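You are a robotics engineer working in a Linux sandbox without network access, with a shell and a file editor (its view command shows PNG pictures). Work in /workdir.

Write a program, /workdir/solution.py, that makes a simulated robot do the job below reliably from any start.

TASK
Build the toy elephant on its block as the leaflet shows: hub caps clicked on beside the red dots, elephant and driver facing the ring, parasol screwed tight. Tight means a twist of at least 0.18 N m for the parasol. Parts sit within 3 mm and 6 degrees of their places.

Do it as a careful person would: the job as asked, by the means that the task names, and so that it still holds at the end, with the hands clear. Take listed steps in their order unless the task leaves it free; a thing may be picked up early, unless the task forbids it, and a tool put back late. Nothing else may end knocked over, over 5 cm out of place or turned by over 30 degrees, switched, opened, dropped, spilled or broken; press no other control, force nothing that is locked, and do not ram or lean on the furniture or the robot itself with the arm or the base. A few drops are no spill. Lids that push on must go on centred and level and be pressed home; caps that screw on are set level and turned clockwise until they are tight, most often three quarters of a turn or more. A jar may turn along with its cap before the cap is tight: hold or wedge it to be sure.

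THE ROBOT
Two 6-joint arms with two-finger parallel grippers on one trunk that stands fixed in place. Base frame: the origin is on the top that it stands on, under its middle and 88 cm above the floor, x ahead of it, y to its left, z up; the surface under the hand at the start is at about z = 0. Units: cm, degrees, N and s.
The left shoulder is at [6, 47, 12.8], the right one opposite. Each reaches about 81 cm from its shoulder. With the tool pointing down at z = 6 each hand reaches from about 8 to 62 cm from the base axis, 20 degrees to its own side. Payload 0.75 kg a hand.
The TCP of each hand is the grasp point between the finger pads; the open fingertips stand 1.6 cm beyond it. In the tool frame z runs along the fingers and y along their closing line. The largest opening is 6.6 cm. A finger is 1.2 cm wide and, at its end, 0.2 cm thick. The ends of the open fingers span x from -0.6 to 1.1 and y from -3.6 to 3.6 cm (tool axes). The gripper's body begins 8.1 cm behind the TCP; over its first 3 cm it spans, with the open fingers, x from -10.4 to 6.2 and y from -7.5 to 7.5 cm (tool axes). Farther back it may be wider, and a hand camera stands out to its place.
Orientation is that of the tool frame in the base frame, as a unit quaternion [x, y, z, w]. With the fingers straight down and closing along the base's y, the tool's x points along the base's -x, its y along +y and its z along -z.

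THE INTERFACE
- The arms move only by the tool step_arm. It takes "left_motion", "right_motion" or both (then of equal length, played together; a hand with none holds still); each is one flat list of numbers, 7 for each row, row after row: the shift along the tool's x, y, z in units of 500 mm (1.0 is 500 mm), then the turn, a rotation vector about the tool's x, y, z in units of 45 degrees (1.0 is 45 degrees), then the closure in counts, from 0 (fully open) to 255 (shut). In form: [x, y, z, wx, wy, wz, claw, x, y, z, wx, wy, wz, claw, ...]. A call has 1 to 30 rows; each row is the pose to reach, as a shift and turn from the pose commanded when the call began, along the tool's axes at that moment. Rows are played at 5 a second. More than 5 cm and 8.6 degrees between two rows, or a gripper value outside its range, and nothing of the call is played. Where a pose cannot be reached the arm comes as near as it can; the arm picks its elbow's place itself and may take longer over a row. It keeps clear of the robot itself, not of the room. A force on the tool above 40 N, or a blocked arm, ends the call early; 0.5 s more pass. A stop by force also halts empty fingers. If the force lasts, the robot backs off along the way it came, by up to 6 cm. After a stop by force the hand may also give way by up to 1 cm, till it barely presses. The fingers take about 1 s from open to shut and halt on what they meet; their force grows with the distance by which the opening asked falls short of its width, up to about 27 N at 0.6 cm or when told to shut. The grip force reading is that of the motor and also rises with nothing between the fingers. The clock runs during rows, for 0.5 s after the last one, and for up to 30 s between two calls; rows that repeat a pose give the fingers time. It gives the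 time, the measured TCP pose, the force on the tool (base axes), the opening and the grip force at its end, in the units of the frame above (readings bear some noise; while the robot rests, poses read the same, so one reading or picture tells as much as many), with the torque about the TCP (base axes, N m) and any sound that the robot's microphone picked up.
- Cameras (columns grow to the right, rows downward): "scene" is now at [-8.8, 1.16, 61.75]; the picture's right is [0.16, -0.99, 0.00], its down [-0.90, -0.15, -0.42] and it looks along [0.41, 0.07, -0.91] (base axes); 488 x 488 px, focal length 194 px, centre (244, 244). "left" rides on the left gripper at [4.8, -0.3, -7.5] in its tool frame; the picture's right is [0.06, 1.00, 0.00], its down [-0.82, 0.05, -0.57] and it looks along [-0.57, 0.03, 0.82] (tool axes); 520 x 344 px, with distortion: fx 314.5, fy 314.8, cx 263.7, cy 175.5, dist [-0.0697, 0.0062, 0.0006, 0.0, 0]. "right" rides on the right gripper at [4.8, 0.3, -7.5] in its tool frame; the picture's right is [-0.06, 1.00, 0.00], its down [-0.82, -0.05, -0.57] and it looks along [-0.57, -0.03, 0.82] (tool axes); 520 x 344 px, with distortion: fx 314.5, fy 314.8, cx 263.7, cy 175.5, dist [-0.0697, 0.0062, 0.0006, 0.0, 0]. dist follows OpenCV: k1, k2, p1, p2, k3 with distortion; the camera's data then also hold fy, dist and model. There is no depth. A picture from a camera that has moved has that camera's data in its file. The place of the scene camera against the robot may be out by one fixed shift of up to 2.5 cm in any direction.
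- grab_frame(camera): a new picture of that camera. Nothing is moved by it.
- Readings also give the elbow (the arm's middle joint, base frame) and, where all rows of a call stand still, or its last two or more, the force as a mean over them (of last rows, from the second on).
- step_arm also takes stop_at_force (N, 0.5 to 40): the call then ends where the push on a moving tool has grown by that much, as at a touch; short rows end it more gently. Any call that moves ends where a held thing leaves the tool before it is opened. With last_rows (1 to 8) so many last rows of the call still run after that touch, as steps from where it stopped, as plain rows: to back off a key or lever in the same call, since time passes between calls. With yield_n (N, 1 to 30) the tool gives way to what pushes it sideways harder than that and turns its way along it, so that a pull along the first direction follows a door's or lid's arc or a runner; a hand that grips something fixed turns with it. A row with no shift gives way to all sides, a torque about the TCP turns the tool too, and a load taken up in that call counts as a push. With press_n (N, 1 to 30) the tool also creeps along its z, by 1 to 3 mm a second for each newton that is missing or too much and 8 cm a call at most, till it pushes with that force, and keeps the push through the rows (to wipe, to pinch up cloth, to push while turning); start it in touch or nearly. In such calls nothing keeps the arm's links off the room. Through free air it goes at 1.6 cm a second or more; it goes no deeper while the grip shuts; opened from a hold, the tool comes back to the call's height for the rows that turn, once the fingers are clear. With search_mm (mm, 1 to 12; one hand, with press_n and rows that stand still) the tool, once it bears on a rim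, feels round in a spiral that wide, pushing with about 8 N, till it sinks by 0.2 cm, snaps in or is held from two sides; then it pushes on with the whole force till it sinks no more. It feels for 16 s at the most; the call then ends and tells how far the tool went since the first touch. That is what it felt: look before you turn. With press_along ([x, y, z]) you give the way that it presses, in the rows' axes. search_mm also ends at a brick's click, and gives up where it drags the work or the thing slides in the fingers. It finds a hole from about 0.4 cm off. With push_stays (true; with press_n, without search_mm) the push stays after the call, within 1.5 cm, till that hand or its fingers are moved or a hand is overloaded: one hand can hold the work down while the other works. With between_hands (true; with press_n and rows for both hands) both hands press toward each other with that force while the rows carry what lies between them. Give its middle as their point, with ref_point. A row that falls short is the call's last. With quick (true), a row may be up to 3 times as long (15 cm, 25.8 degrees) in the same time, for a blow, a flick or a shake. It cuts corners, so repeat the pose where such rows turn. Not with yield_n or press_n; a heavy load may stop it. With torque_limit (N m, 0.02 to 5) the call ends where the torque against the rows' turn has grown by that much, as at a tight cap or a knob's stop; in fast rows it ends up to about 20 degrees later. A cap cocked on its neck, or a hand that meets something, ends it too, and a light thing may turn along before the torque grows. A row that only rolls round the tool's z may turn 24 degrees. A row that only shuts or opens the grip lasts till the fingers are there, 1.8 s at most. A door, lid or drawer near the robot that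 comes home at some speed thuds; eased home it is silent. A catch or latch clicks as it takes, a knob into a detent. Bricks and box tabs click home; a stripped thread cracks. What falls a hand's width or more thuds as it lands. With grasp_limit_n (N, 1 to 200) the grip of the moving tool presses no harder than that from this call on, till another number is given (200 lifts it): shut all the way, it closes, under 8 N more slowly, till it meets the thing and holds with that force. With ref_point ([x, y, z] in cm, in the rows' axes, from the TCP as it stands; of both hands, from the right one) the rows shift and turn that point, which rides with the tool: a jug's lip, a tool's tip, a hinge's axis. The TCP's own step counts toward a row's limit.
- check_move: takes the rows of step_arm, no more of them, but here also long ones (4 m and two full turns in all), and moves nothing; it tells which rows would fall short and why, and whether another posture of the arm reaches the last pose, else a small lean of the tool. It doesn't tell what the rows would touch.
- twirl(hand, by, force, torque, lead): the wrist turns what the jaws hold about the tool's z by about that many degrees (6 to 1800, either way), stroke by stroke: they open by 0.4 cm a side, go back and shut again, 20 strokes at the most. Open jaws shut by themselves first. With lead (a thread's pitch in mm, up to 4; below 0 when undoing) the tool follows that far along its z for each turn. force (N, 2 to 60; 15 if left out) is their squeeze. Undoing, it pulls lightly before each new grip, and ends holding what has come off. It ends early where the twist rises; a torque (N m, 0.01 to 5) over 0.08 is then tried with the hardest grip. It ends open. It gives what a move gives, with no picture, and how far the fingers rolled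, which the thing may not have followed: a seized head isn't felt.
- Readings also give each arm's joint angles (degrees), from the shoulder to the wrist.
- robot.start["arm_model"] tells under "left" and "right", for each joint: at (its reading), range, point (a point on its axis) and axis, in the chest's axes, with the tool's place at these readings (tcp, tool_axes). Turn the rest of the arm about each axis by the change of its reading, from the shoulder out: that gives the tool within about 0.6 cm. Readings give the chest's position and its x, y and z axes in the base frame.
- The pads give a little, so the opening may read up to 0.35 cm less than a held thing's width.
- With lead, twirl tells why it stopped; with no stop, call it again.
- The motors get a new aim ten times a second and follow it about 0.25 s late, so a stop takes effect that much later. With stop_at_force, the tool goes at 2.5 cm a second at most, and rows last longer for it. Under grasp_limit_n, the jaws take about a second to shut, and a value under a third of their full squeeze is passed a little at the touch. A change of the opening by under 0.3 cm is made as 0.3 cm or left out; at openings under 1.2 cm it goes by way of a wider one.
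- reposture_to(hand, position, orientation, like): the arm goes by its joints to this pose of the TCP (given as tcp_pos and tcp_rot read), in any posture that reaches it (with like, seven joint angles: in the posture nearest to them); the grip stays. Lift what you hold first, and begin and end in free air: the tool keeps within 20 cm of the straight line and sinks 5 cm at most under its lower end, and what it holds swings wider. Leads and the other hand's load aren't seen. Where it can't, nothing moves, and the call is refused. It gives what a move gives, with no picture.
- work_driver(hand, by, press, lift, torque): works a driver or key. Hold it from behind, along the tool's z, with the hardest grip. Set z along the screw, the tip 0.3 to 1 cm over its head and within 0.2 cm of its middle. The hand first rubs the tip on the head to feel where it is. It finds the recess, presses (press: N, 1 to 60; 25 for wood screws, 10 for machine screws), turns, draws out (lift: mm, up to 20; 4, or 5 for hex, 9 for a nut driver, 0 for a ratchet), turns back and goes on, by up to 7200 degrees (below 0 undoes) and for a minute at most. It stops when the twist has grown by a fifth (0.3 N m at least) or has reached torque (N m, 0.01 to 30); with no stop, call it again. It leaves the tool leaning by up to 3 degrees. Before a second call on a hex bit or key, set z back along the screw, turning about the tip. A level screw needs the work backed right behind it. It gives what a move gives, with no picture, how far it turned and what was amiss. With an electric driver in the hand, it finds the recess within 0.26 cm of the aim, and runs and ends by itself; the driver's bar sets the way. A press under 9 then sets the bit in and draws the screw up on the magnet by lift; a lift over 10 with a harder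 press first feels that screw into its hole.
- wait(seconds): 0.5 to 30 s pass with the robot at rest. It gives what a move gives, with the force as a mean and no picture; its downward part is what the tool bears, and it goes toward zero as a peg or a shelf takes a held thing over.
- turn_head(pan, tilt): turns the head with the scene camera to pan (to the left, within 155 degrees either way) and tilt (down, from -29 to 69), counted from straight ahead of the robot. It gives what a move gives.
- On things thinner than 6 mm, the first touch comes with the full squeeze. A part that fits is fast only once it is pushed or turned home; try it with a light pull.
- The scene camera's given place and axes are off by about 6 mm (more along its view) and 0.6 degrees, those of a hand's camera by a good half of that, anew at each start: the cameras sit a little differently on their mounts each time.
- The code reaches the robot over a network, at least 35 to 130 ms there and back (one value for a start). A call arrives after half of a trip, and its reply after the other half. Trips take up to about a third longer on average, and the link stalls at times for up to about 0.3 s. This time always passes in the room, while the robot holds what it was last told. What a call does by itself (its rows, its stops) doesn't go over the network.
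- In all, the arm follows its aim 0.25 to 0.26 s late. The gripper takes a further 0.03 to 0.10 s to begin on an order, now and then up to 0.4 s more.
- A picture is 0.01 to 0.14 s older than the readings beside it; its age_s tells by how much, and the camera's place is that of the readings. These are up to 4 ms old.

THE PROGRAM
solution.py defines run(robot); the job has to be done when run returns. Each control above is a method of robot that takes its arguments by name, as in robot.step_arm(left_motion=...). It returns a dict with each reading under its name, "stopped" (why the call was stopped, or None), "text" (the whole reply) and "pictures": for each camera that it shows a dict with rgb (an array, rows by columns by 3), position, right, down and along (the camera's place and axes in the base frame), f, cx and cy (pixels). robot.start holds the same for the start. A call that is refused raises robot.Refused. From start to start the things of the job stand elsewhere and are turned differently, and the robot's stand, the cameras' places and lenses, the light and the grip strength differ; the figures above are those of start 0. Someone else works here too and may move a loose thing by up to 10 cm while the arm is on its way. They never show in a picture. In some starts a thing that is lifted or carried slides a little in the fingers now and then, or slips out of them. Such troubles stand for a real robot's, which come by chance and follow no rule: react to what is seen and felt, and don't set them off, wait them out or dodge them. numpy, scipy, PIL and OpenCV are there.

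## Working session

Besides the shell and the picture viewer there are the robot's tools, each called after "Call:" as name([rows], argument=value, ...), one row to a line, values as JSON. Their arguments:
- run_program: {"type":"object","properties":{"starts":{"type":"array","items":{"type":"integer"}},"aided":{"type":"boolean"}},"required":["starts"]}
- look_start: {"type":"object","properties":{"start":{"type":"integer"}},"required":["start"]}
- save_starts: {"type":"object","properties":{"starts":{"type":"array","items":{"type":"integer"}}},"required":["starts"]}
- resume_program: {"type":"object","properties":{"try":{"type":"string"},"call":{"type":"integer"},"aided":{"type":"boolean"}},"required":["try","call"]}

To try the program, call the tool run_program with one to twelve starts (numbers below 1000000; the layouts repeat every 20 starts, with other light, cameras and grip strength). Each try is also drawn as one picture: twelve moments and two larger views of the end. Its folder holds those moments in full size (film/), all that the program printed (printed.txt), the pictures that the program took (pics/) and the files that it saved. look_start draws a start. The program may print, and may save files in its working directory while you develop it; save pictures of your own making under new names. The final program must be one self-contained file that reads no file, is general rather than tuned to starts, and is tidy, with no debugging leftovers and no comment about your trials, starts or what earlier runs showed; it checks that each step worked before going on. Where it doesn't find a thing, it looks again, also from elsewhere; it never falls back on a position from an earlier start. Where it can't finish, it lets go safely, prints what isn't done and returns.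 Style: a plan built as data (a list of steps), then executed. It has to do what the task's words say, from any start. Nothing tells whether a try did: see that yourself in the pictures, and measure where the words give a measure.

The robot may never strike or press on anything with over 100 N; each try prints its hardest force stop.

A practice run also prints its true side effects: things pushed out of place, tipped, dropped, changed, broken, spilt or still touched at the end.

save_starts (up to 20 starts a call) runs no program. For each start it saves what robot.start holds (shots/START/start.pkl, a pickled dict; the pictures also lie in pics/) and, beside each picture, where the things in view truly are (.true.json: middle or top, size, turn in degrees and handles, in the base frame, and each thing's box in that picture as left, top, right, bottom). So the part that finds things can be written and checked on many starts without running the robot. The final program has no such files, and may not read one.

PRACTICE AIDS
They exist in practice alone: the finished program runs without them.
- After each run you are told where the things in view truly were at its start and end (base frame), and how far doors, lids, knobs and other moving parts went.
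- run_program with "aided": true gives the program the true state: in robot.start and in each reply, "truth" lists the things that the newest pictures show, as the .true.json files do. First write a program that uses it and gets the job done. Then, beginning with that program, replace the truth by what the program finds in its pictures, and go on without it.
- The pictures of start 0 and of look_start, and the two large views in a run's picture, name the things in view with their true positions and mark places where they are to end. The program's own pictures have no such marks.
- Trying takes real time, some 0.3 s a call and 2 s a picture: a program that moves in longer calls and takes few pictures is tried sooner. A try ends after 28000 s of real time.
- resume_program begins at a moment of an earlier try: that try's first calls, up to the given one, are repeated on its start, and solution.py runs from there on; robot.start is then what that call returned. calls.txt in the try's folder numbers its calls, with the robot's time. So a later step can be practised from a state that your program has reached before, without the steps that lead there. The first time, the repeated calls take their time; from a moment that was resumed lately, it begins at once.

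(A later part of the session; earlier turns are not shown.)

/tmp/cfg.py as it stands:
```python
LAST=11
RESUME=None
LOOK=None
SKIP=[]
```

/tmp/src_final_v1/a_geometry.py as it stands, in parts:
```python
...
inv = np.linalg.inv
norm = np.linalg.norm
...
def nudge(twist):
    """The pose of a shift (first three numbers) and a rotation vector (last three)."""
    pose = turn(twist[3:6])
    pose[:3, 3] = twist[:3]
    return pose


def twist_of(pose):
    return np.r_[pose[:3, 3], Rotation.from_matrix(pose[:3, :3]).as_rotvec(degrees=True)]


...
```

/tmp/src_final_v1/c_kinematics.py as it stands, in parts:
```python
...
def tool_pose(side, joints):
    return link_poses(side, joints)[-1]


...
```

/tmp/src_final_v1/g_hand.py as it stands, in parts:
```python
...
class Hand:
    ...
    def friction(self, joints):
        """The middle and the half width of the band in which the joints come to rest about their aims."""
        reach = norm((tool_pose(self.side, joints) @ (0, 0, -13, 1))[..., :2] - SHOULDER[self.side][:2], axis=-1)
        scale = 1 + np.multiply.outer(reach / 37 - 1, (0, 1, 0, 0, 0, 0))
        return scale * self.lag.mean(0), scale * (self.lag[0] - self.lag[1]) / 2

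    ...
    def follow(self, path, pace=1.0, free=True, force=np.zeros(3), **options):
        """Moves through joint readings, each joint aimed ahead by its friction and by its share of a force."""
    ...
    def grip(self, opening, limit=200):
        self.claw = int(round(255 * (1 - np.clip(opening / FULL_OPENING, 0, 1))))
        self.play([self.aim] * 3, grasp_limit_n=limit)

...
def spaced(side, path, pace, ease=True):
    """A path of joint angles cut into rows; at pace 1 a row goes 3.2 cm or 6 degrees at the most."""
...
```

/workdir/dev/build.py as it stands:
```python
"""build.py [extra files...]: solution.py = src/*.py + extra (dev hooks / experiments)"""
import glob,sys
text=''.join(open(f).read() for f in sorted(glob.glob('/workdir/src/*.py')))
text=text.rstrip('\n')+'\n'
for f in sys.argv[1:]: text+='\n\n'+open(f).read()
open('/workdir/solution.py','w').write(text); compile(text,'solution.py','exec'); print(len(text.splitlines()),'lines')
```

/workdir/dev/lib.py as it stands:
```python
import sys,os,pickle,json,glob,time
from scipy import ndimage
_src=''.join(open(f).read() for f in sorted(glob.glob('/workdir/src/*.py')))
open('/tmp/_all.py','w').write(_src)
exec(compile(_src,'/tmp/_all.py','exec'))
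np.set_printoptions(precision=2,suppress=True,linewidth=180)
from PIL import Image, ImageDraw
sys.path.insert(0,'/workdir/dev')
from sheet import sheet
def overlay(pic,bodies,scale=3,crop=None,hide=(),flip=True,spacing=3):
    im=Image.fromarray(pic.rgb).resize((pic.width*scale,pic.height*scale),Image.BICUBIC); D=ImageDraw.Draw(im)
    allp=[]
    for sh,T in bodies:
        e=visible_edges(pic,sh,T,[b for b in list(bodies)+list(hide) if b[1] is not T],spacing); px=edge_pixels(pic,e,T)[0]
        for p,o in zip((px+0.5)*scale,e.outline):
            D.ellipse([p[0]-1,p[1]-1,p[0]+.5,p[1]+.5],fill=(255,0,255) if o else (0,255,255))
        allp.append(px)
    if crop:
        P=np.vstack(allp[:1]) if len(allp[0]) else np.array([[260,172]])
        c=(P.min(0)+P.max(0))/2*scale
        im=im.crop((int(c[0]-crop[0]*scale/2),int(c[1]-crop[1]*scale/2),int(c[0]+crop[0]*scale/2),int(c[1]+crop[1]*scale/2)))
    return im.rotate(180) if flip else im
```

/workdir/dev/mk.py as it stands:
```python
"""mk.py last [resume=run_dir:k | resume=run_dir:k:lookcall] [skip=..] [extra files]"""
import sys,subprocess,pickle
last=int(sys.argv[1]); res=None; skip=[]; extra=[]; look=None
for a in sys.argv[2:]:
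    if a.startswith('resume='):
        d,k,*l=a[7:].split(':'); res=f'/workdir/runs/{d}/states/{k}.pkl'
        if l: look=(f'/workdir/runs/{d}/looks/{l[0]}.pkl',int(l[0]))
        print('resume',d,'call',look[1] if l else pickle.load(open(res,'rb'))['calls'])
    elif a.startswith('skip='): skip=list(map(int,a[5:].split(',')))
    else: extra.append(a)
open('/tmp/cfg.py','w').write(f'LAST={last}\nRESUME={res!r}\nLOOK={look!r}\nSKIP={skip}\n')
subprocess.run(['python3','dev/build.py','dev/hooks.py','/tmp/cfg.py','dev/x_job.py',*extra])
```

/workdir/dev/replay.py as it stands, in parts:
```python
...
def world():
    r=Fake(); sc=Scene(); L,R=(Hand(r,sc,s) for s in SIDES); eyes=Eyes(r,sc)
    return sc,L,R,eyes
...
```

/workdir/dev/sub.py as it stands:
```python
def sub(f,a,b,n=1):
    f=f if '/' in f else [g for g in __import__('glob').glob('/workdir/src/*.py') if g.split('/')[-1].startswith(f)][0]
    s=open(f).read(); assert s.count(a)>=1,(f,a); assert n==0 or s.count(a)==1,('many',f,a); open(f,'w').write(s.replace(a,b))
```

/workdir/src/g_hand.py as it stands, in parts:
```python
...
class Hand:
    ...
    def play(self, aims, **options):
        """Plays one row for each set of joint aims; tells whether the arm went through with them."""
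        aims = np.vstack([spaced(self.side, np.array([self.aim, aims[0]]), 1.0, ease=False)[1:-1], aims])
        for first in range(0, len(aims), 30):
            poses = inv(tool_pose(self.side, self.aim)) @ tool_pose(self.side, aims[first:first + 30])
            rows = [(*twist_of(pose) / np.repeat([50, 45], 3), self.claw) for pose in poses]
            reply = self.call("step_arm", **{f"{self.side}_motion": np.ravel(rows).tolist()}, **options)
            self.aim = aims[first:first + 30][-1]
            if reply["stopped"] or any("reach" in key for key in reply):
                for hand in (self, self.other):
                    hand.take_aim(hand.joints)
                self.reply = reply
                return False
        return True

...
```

View /tmp/e1.png

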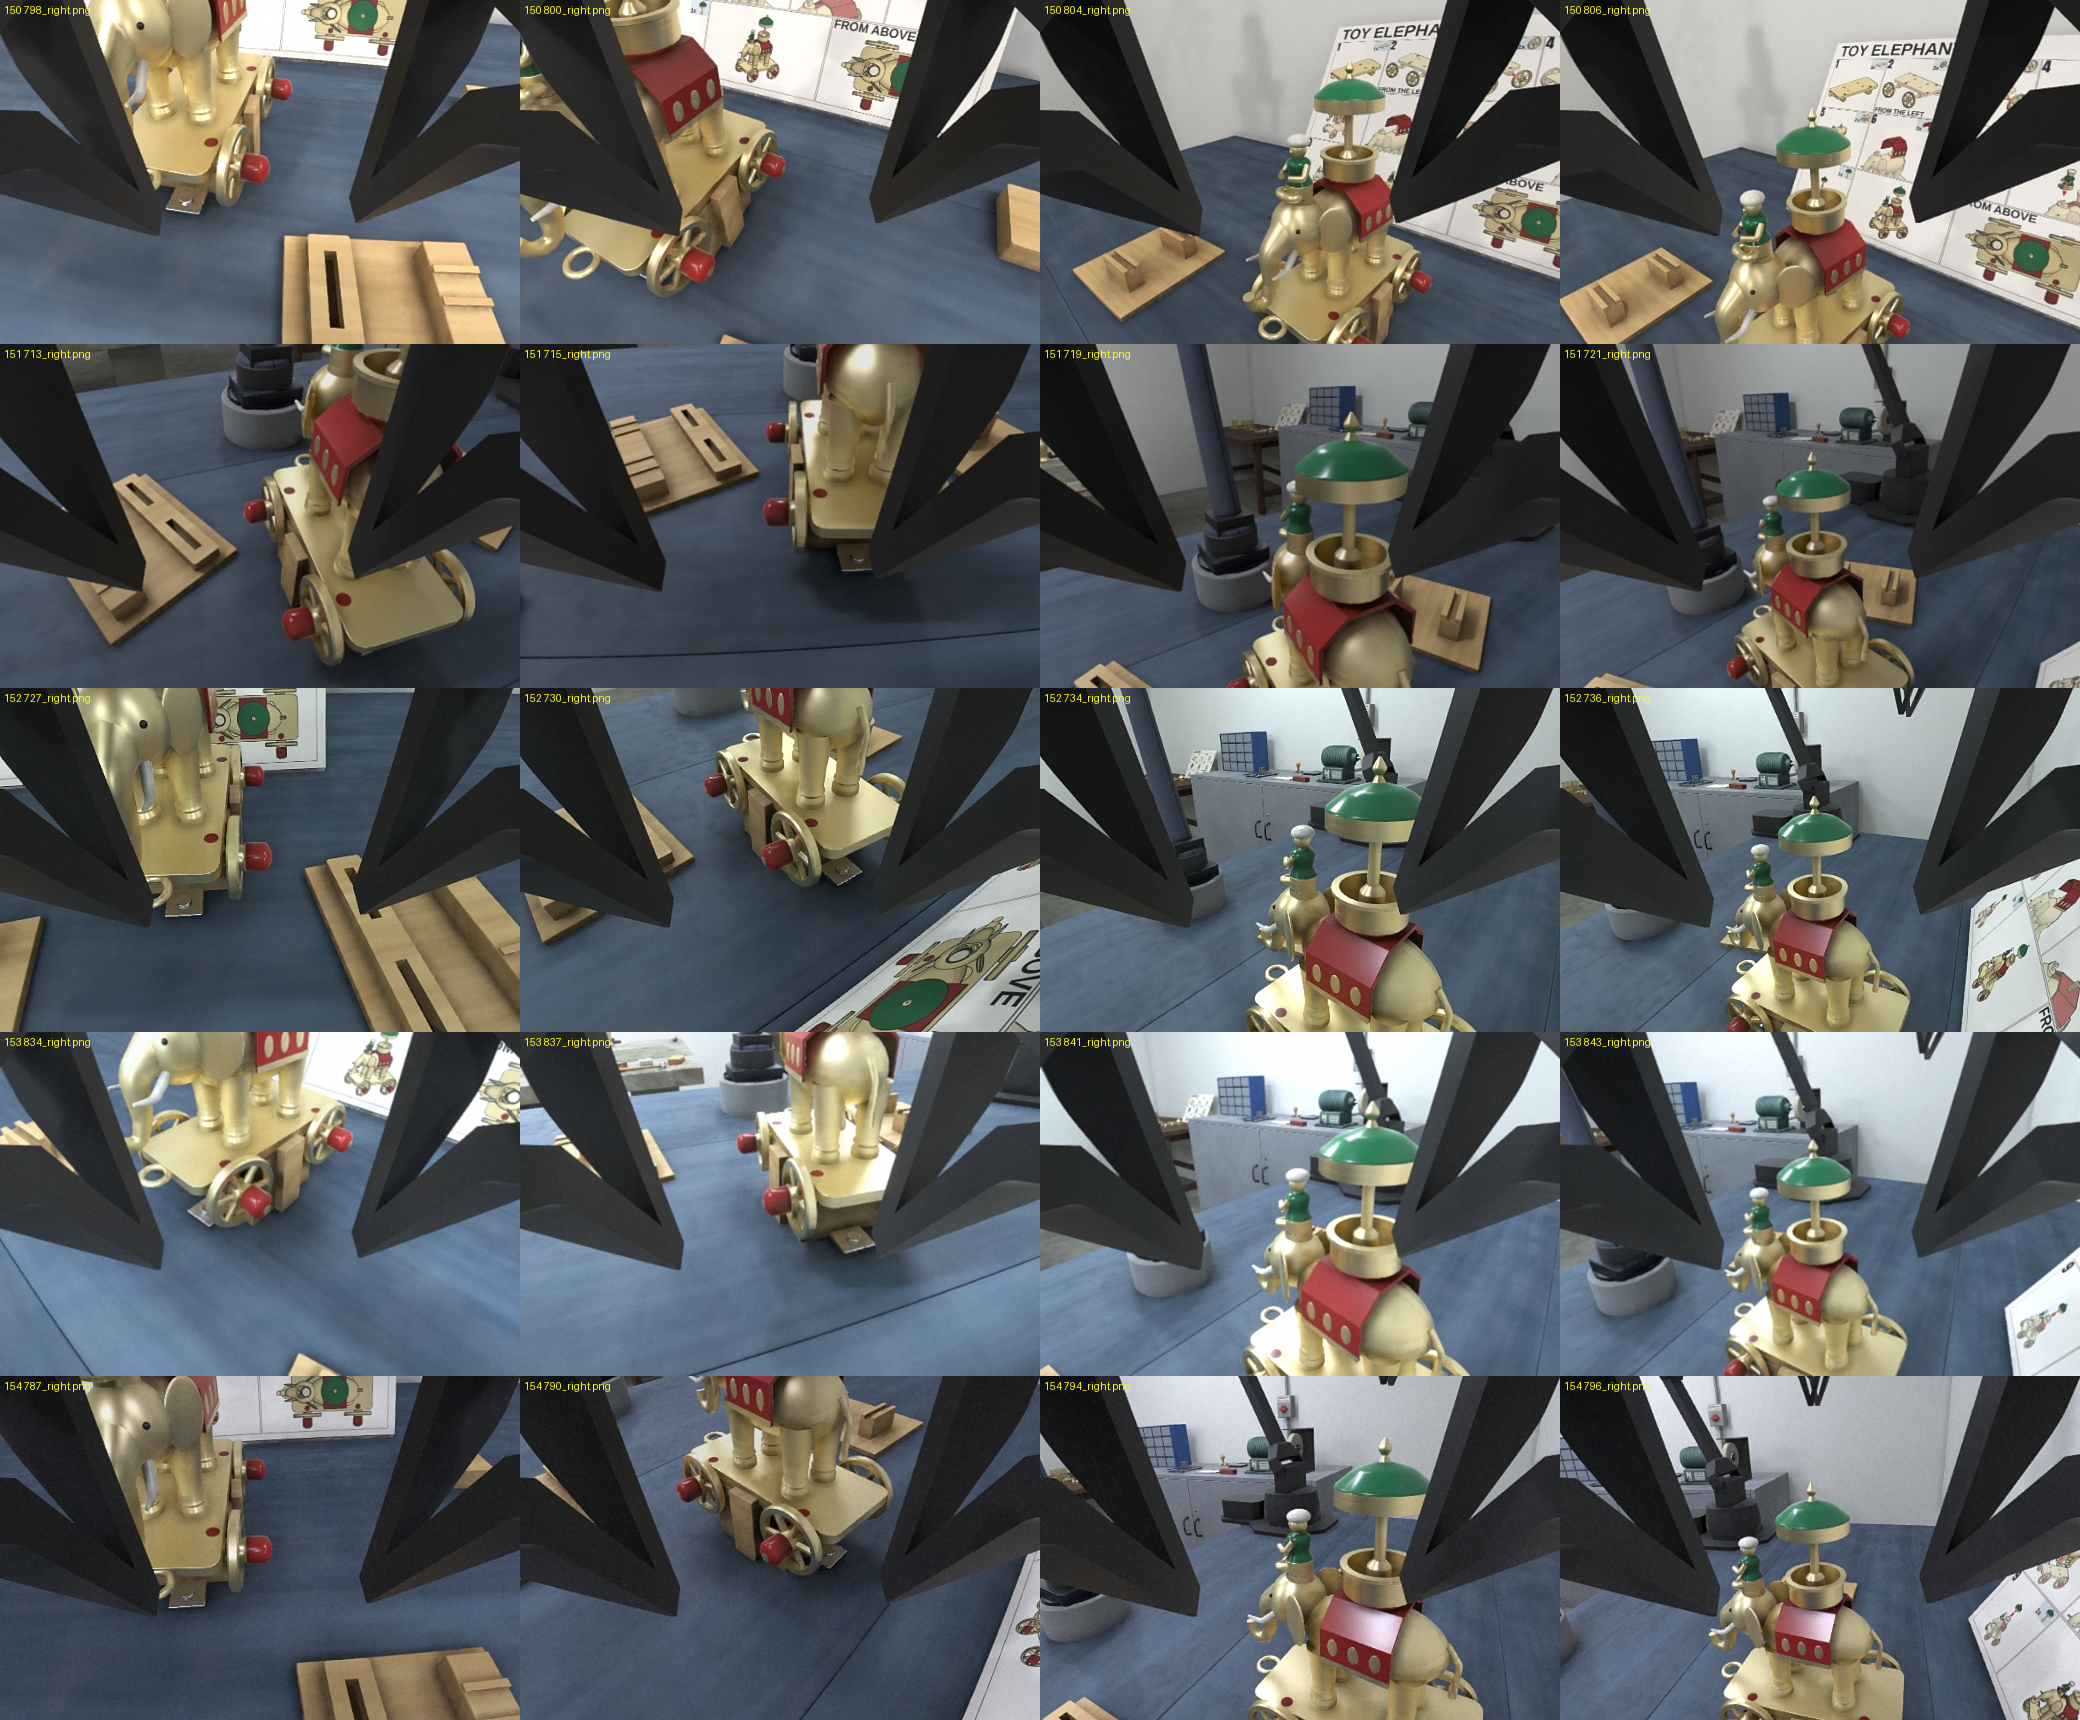

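View /tmp/e2.png

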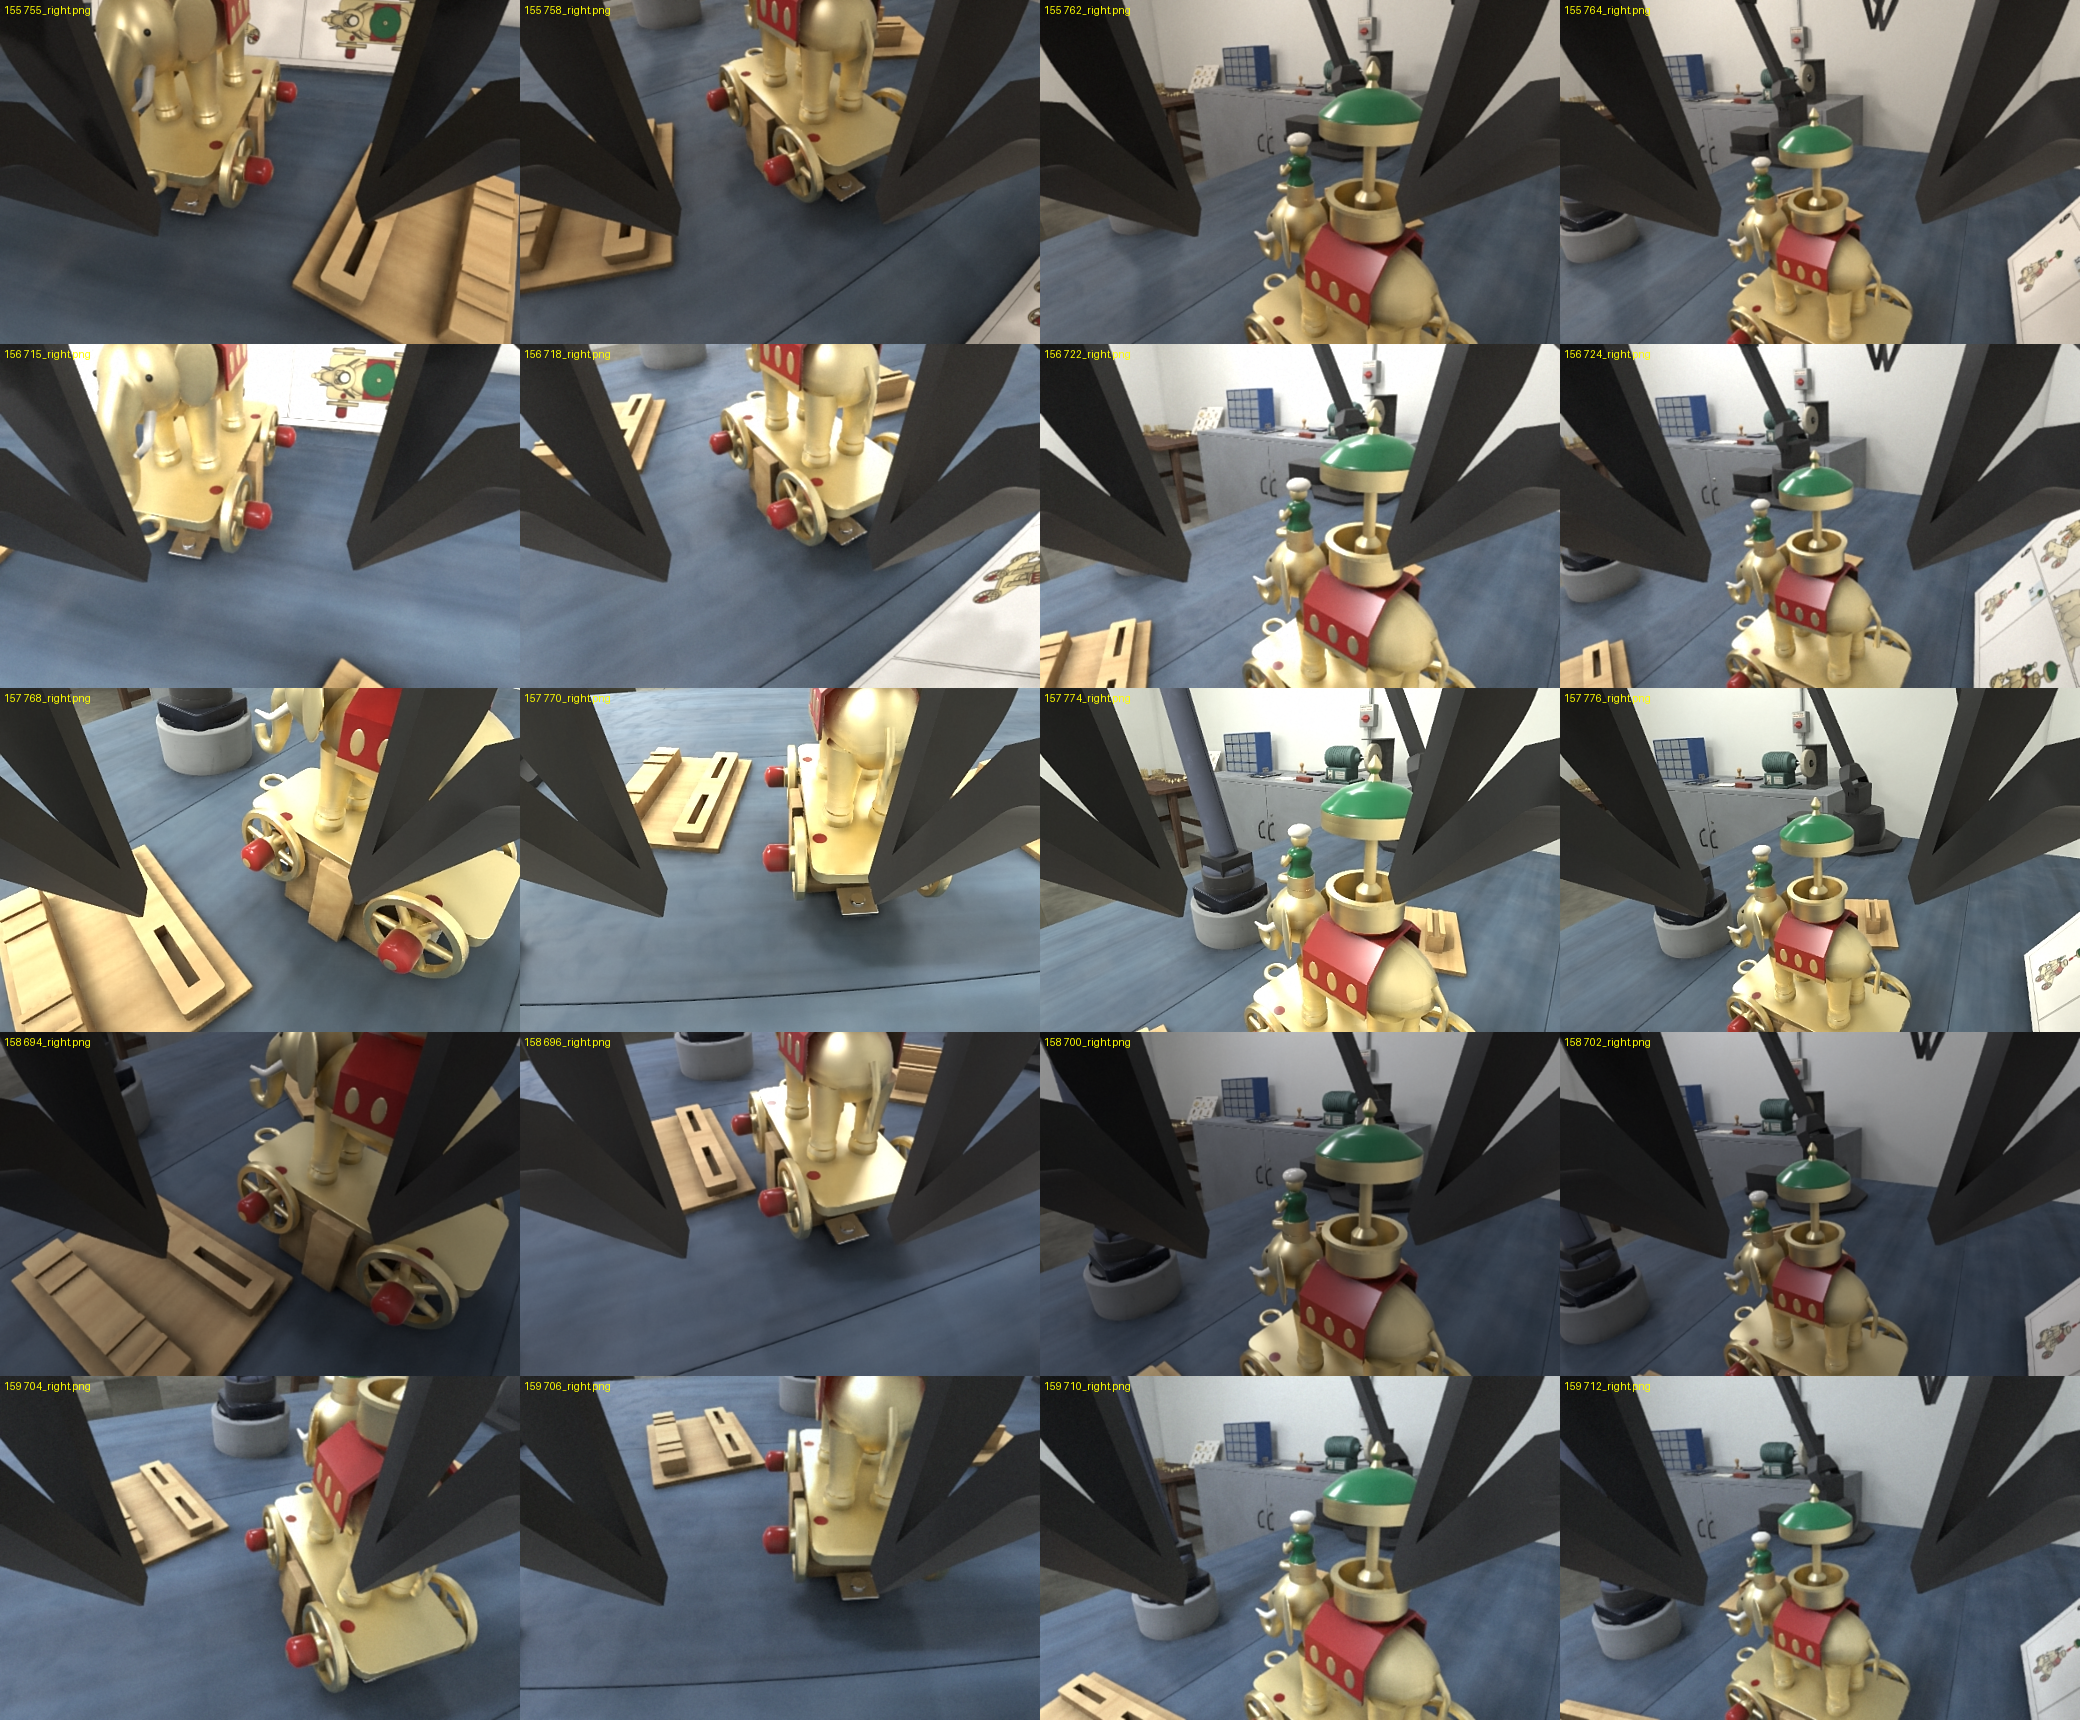

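```bash
cd /workdir; cat > /tmp/steps.py <<'E'
exec(open('/workdir/dev/replay.py').read())
sc,L,R,eyes=world()
rng=np.random.default_rng(0); worst=[]
def play(aims,**k):
    p=tool_pose('left',np.array(aims)); d=norm(np.diff(p[:,:3,3],axis=0),axis=1); a=[norm(twist_of(inv(x)@y)[3:]) for x,y in zip(p,p[1:])]
    worst.append((d.max(),max(a))); return False
L.play=play
for _ in range(300):
    js=np.array([[rng.uniform(-70,0),rng.uniform(-10,55),rng.uniform(40,110),rng.uniform(-40,40),rng.uniform(30,110),rng.uniform(-90,90)] for _ in range(3)])
    L.linkage.joints=js[0]; L.follow(js[1:],1.0)
w=np.array(worst); print(np.percentile(w,[50,90,99,100],axis=0), (w[:,0]>5).mean(), (w[:,1]>8.6).mean())
E
python3 /tmp/steps.py
```

```text
[[3.22 6.18]
 [5.04 7.44]
 [6.37 8.48]
 [6.58 9.41]] 0.10333333333333333 0.01
```

```bash
cd /workdir; python3 - <<'E'
exec(open('/workdir/dev/sub.py').read())
sub('g_', """        aims = np.vstack([spaced(self.side, np.array([self.aim, aims[0]]), 1.0, ease=False)[1:-1], aims])
""", """        paces = [1.0] + [1.35] * len(aims)
        aims = np.vstack([spaced(self.side, np.array(leg), pace, ease=False)[1:]
                          for *leg, pace in zip([self.aim, *aims], aims, paces)])
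""")
E
python3 dev/build.py; cat > /tmp/steps2.py <<'E'
exec(open('/workdir/dev/replay.py').read())
sc,L,R,eyes=world()
rng=np.random.default_rng(0); worst=[]; ns=[]
def call(method,**k):
    rows=np.array(k['left_motion']).reshape(-1,7); p=[np.eye(4)]+[nudge(r[:6]*np.repeat([50,45],3)) for r in rows]
    tw=np.array([twist_of(inv(x)@y) for x,y in zip(p,p[1:])]); worst.append((norm(tw[:,:3],axis=1).max(),norm(tw[:,3:],axis=1).max())); ns.append(len(rows)); return {'stopped':None}
L.call=call
t=time.time()
for _ in range(300):
    js=np.array([[rng.uniform(-70,0),rng.uniform(-10,55),rng.uniform(40,110),rng.uniform(-40,40),rng.uniform(30,110),rng.uniform(-90,90)] for _ in range(3)])
    L.linkage.joints=js[0]; L.aim=js[0]-L.friction(js[0])[0]; L.follow(js[1:],1.0,free=False)
w=np.array(worst); print(np.percentile(w,[50,90,99,100],axis=0), (w[:,0]>5).mean(), (w[:,1]>8.6).mean(), (time.time()-t)/300)
ns.clear(); L.grip(3); print(ns, worst[-1])
E
python3 /tmp/steps2.py; cat dev/lib.py | head -20
```

```text
2588 lines
[[3.09 5.94]
 [3.48 6.61]
 [4.17 7.73]
 [4.31 8.04]] 0.0 0.0 0.01622301975886027
[3] (np.float64(5.0242958677880805e-15), np.float64(0.0))
import sys,os,pickle,json,glob,time
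from scipy import ndimage
_src=''.join(open(f).read() for f in sorted(glob.glob('/workdir/src/*.py')))
open('/tmp/_all.py','w').write(_src)
exec(compile(_src,'/tmp/_all.py','exec'))
np.set_printoptions(precision=2,suppress=True,linewidth=180)
from PIL import Image, ImageDraw
sys.path.insert(0,'/workdir/dev')
from sheet import sheet
def overlay(pic,bodies,scale=3,crop=None,hide=(),flip=True,spacing=3):
    im=Image.fromarray(pic.rgb).resize((pic.width*scale,pic.height*scale),Image.BICUBIC); D=ImageDraw.Draw(im)
    allp=[]
    for sh,T in bodies:
        e=visible_edges(pic,sh,T,[b for b in list(bodies)+list(hide) if b[1] is not T],spacing); px=edge_pixels(pic,e,T)[0]
        for p,o in zip((px+0.5)*scale,e.outline):
            D.ellipse([p[0]-1,p[1]-1,p[0]+.5,p[1]+.5],fill=(255,0,255) if o else (0,255,255))
        allp.append(px)
    if crop:
        P=np.vstack(allp[:1]) if len(allp[0]) else np.array([[260,172]])
        c=(P.min(0)+P.max(0))/2*scale
```

```bash
cd /workdir; python3 dev/mk.py 11; cp -r src /tmp/src_ctx15_b
```

```text
2717 lines
```

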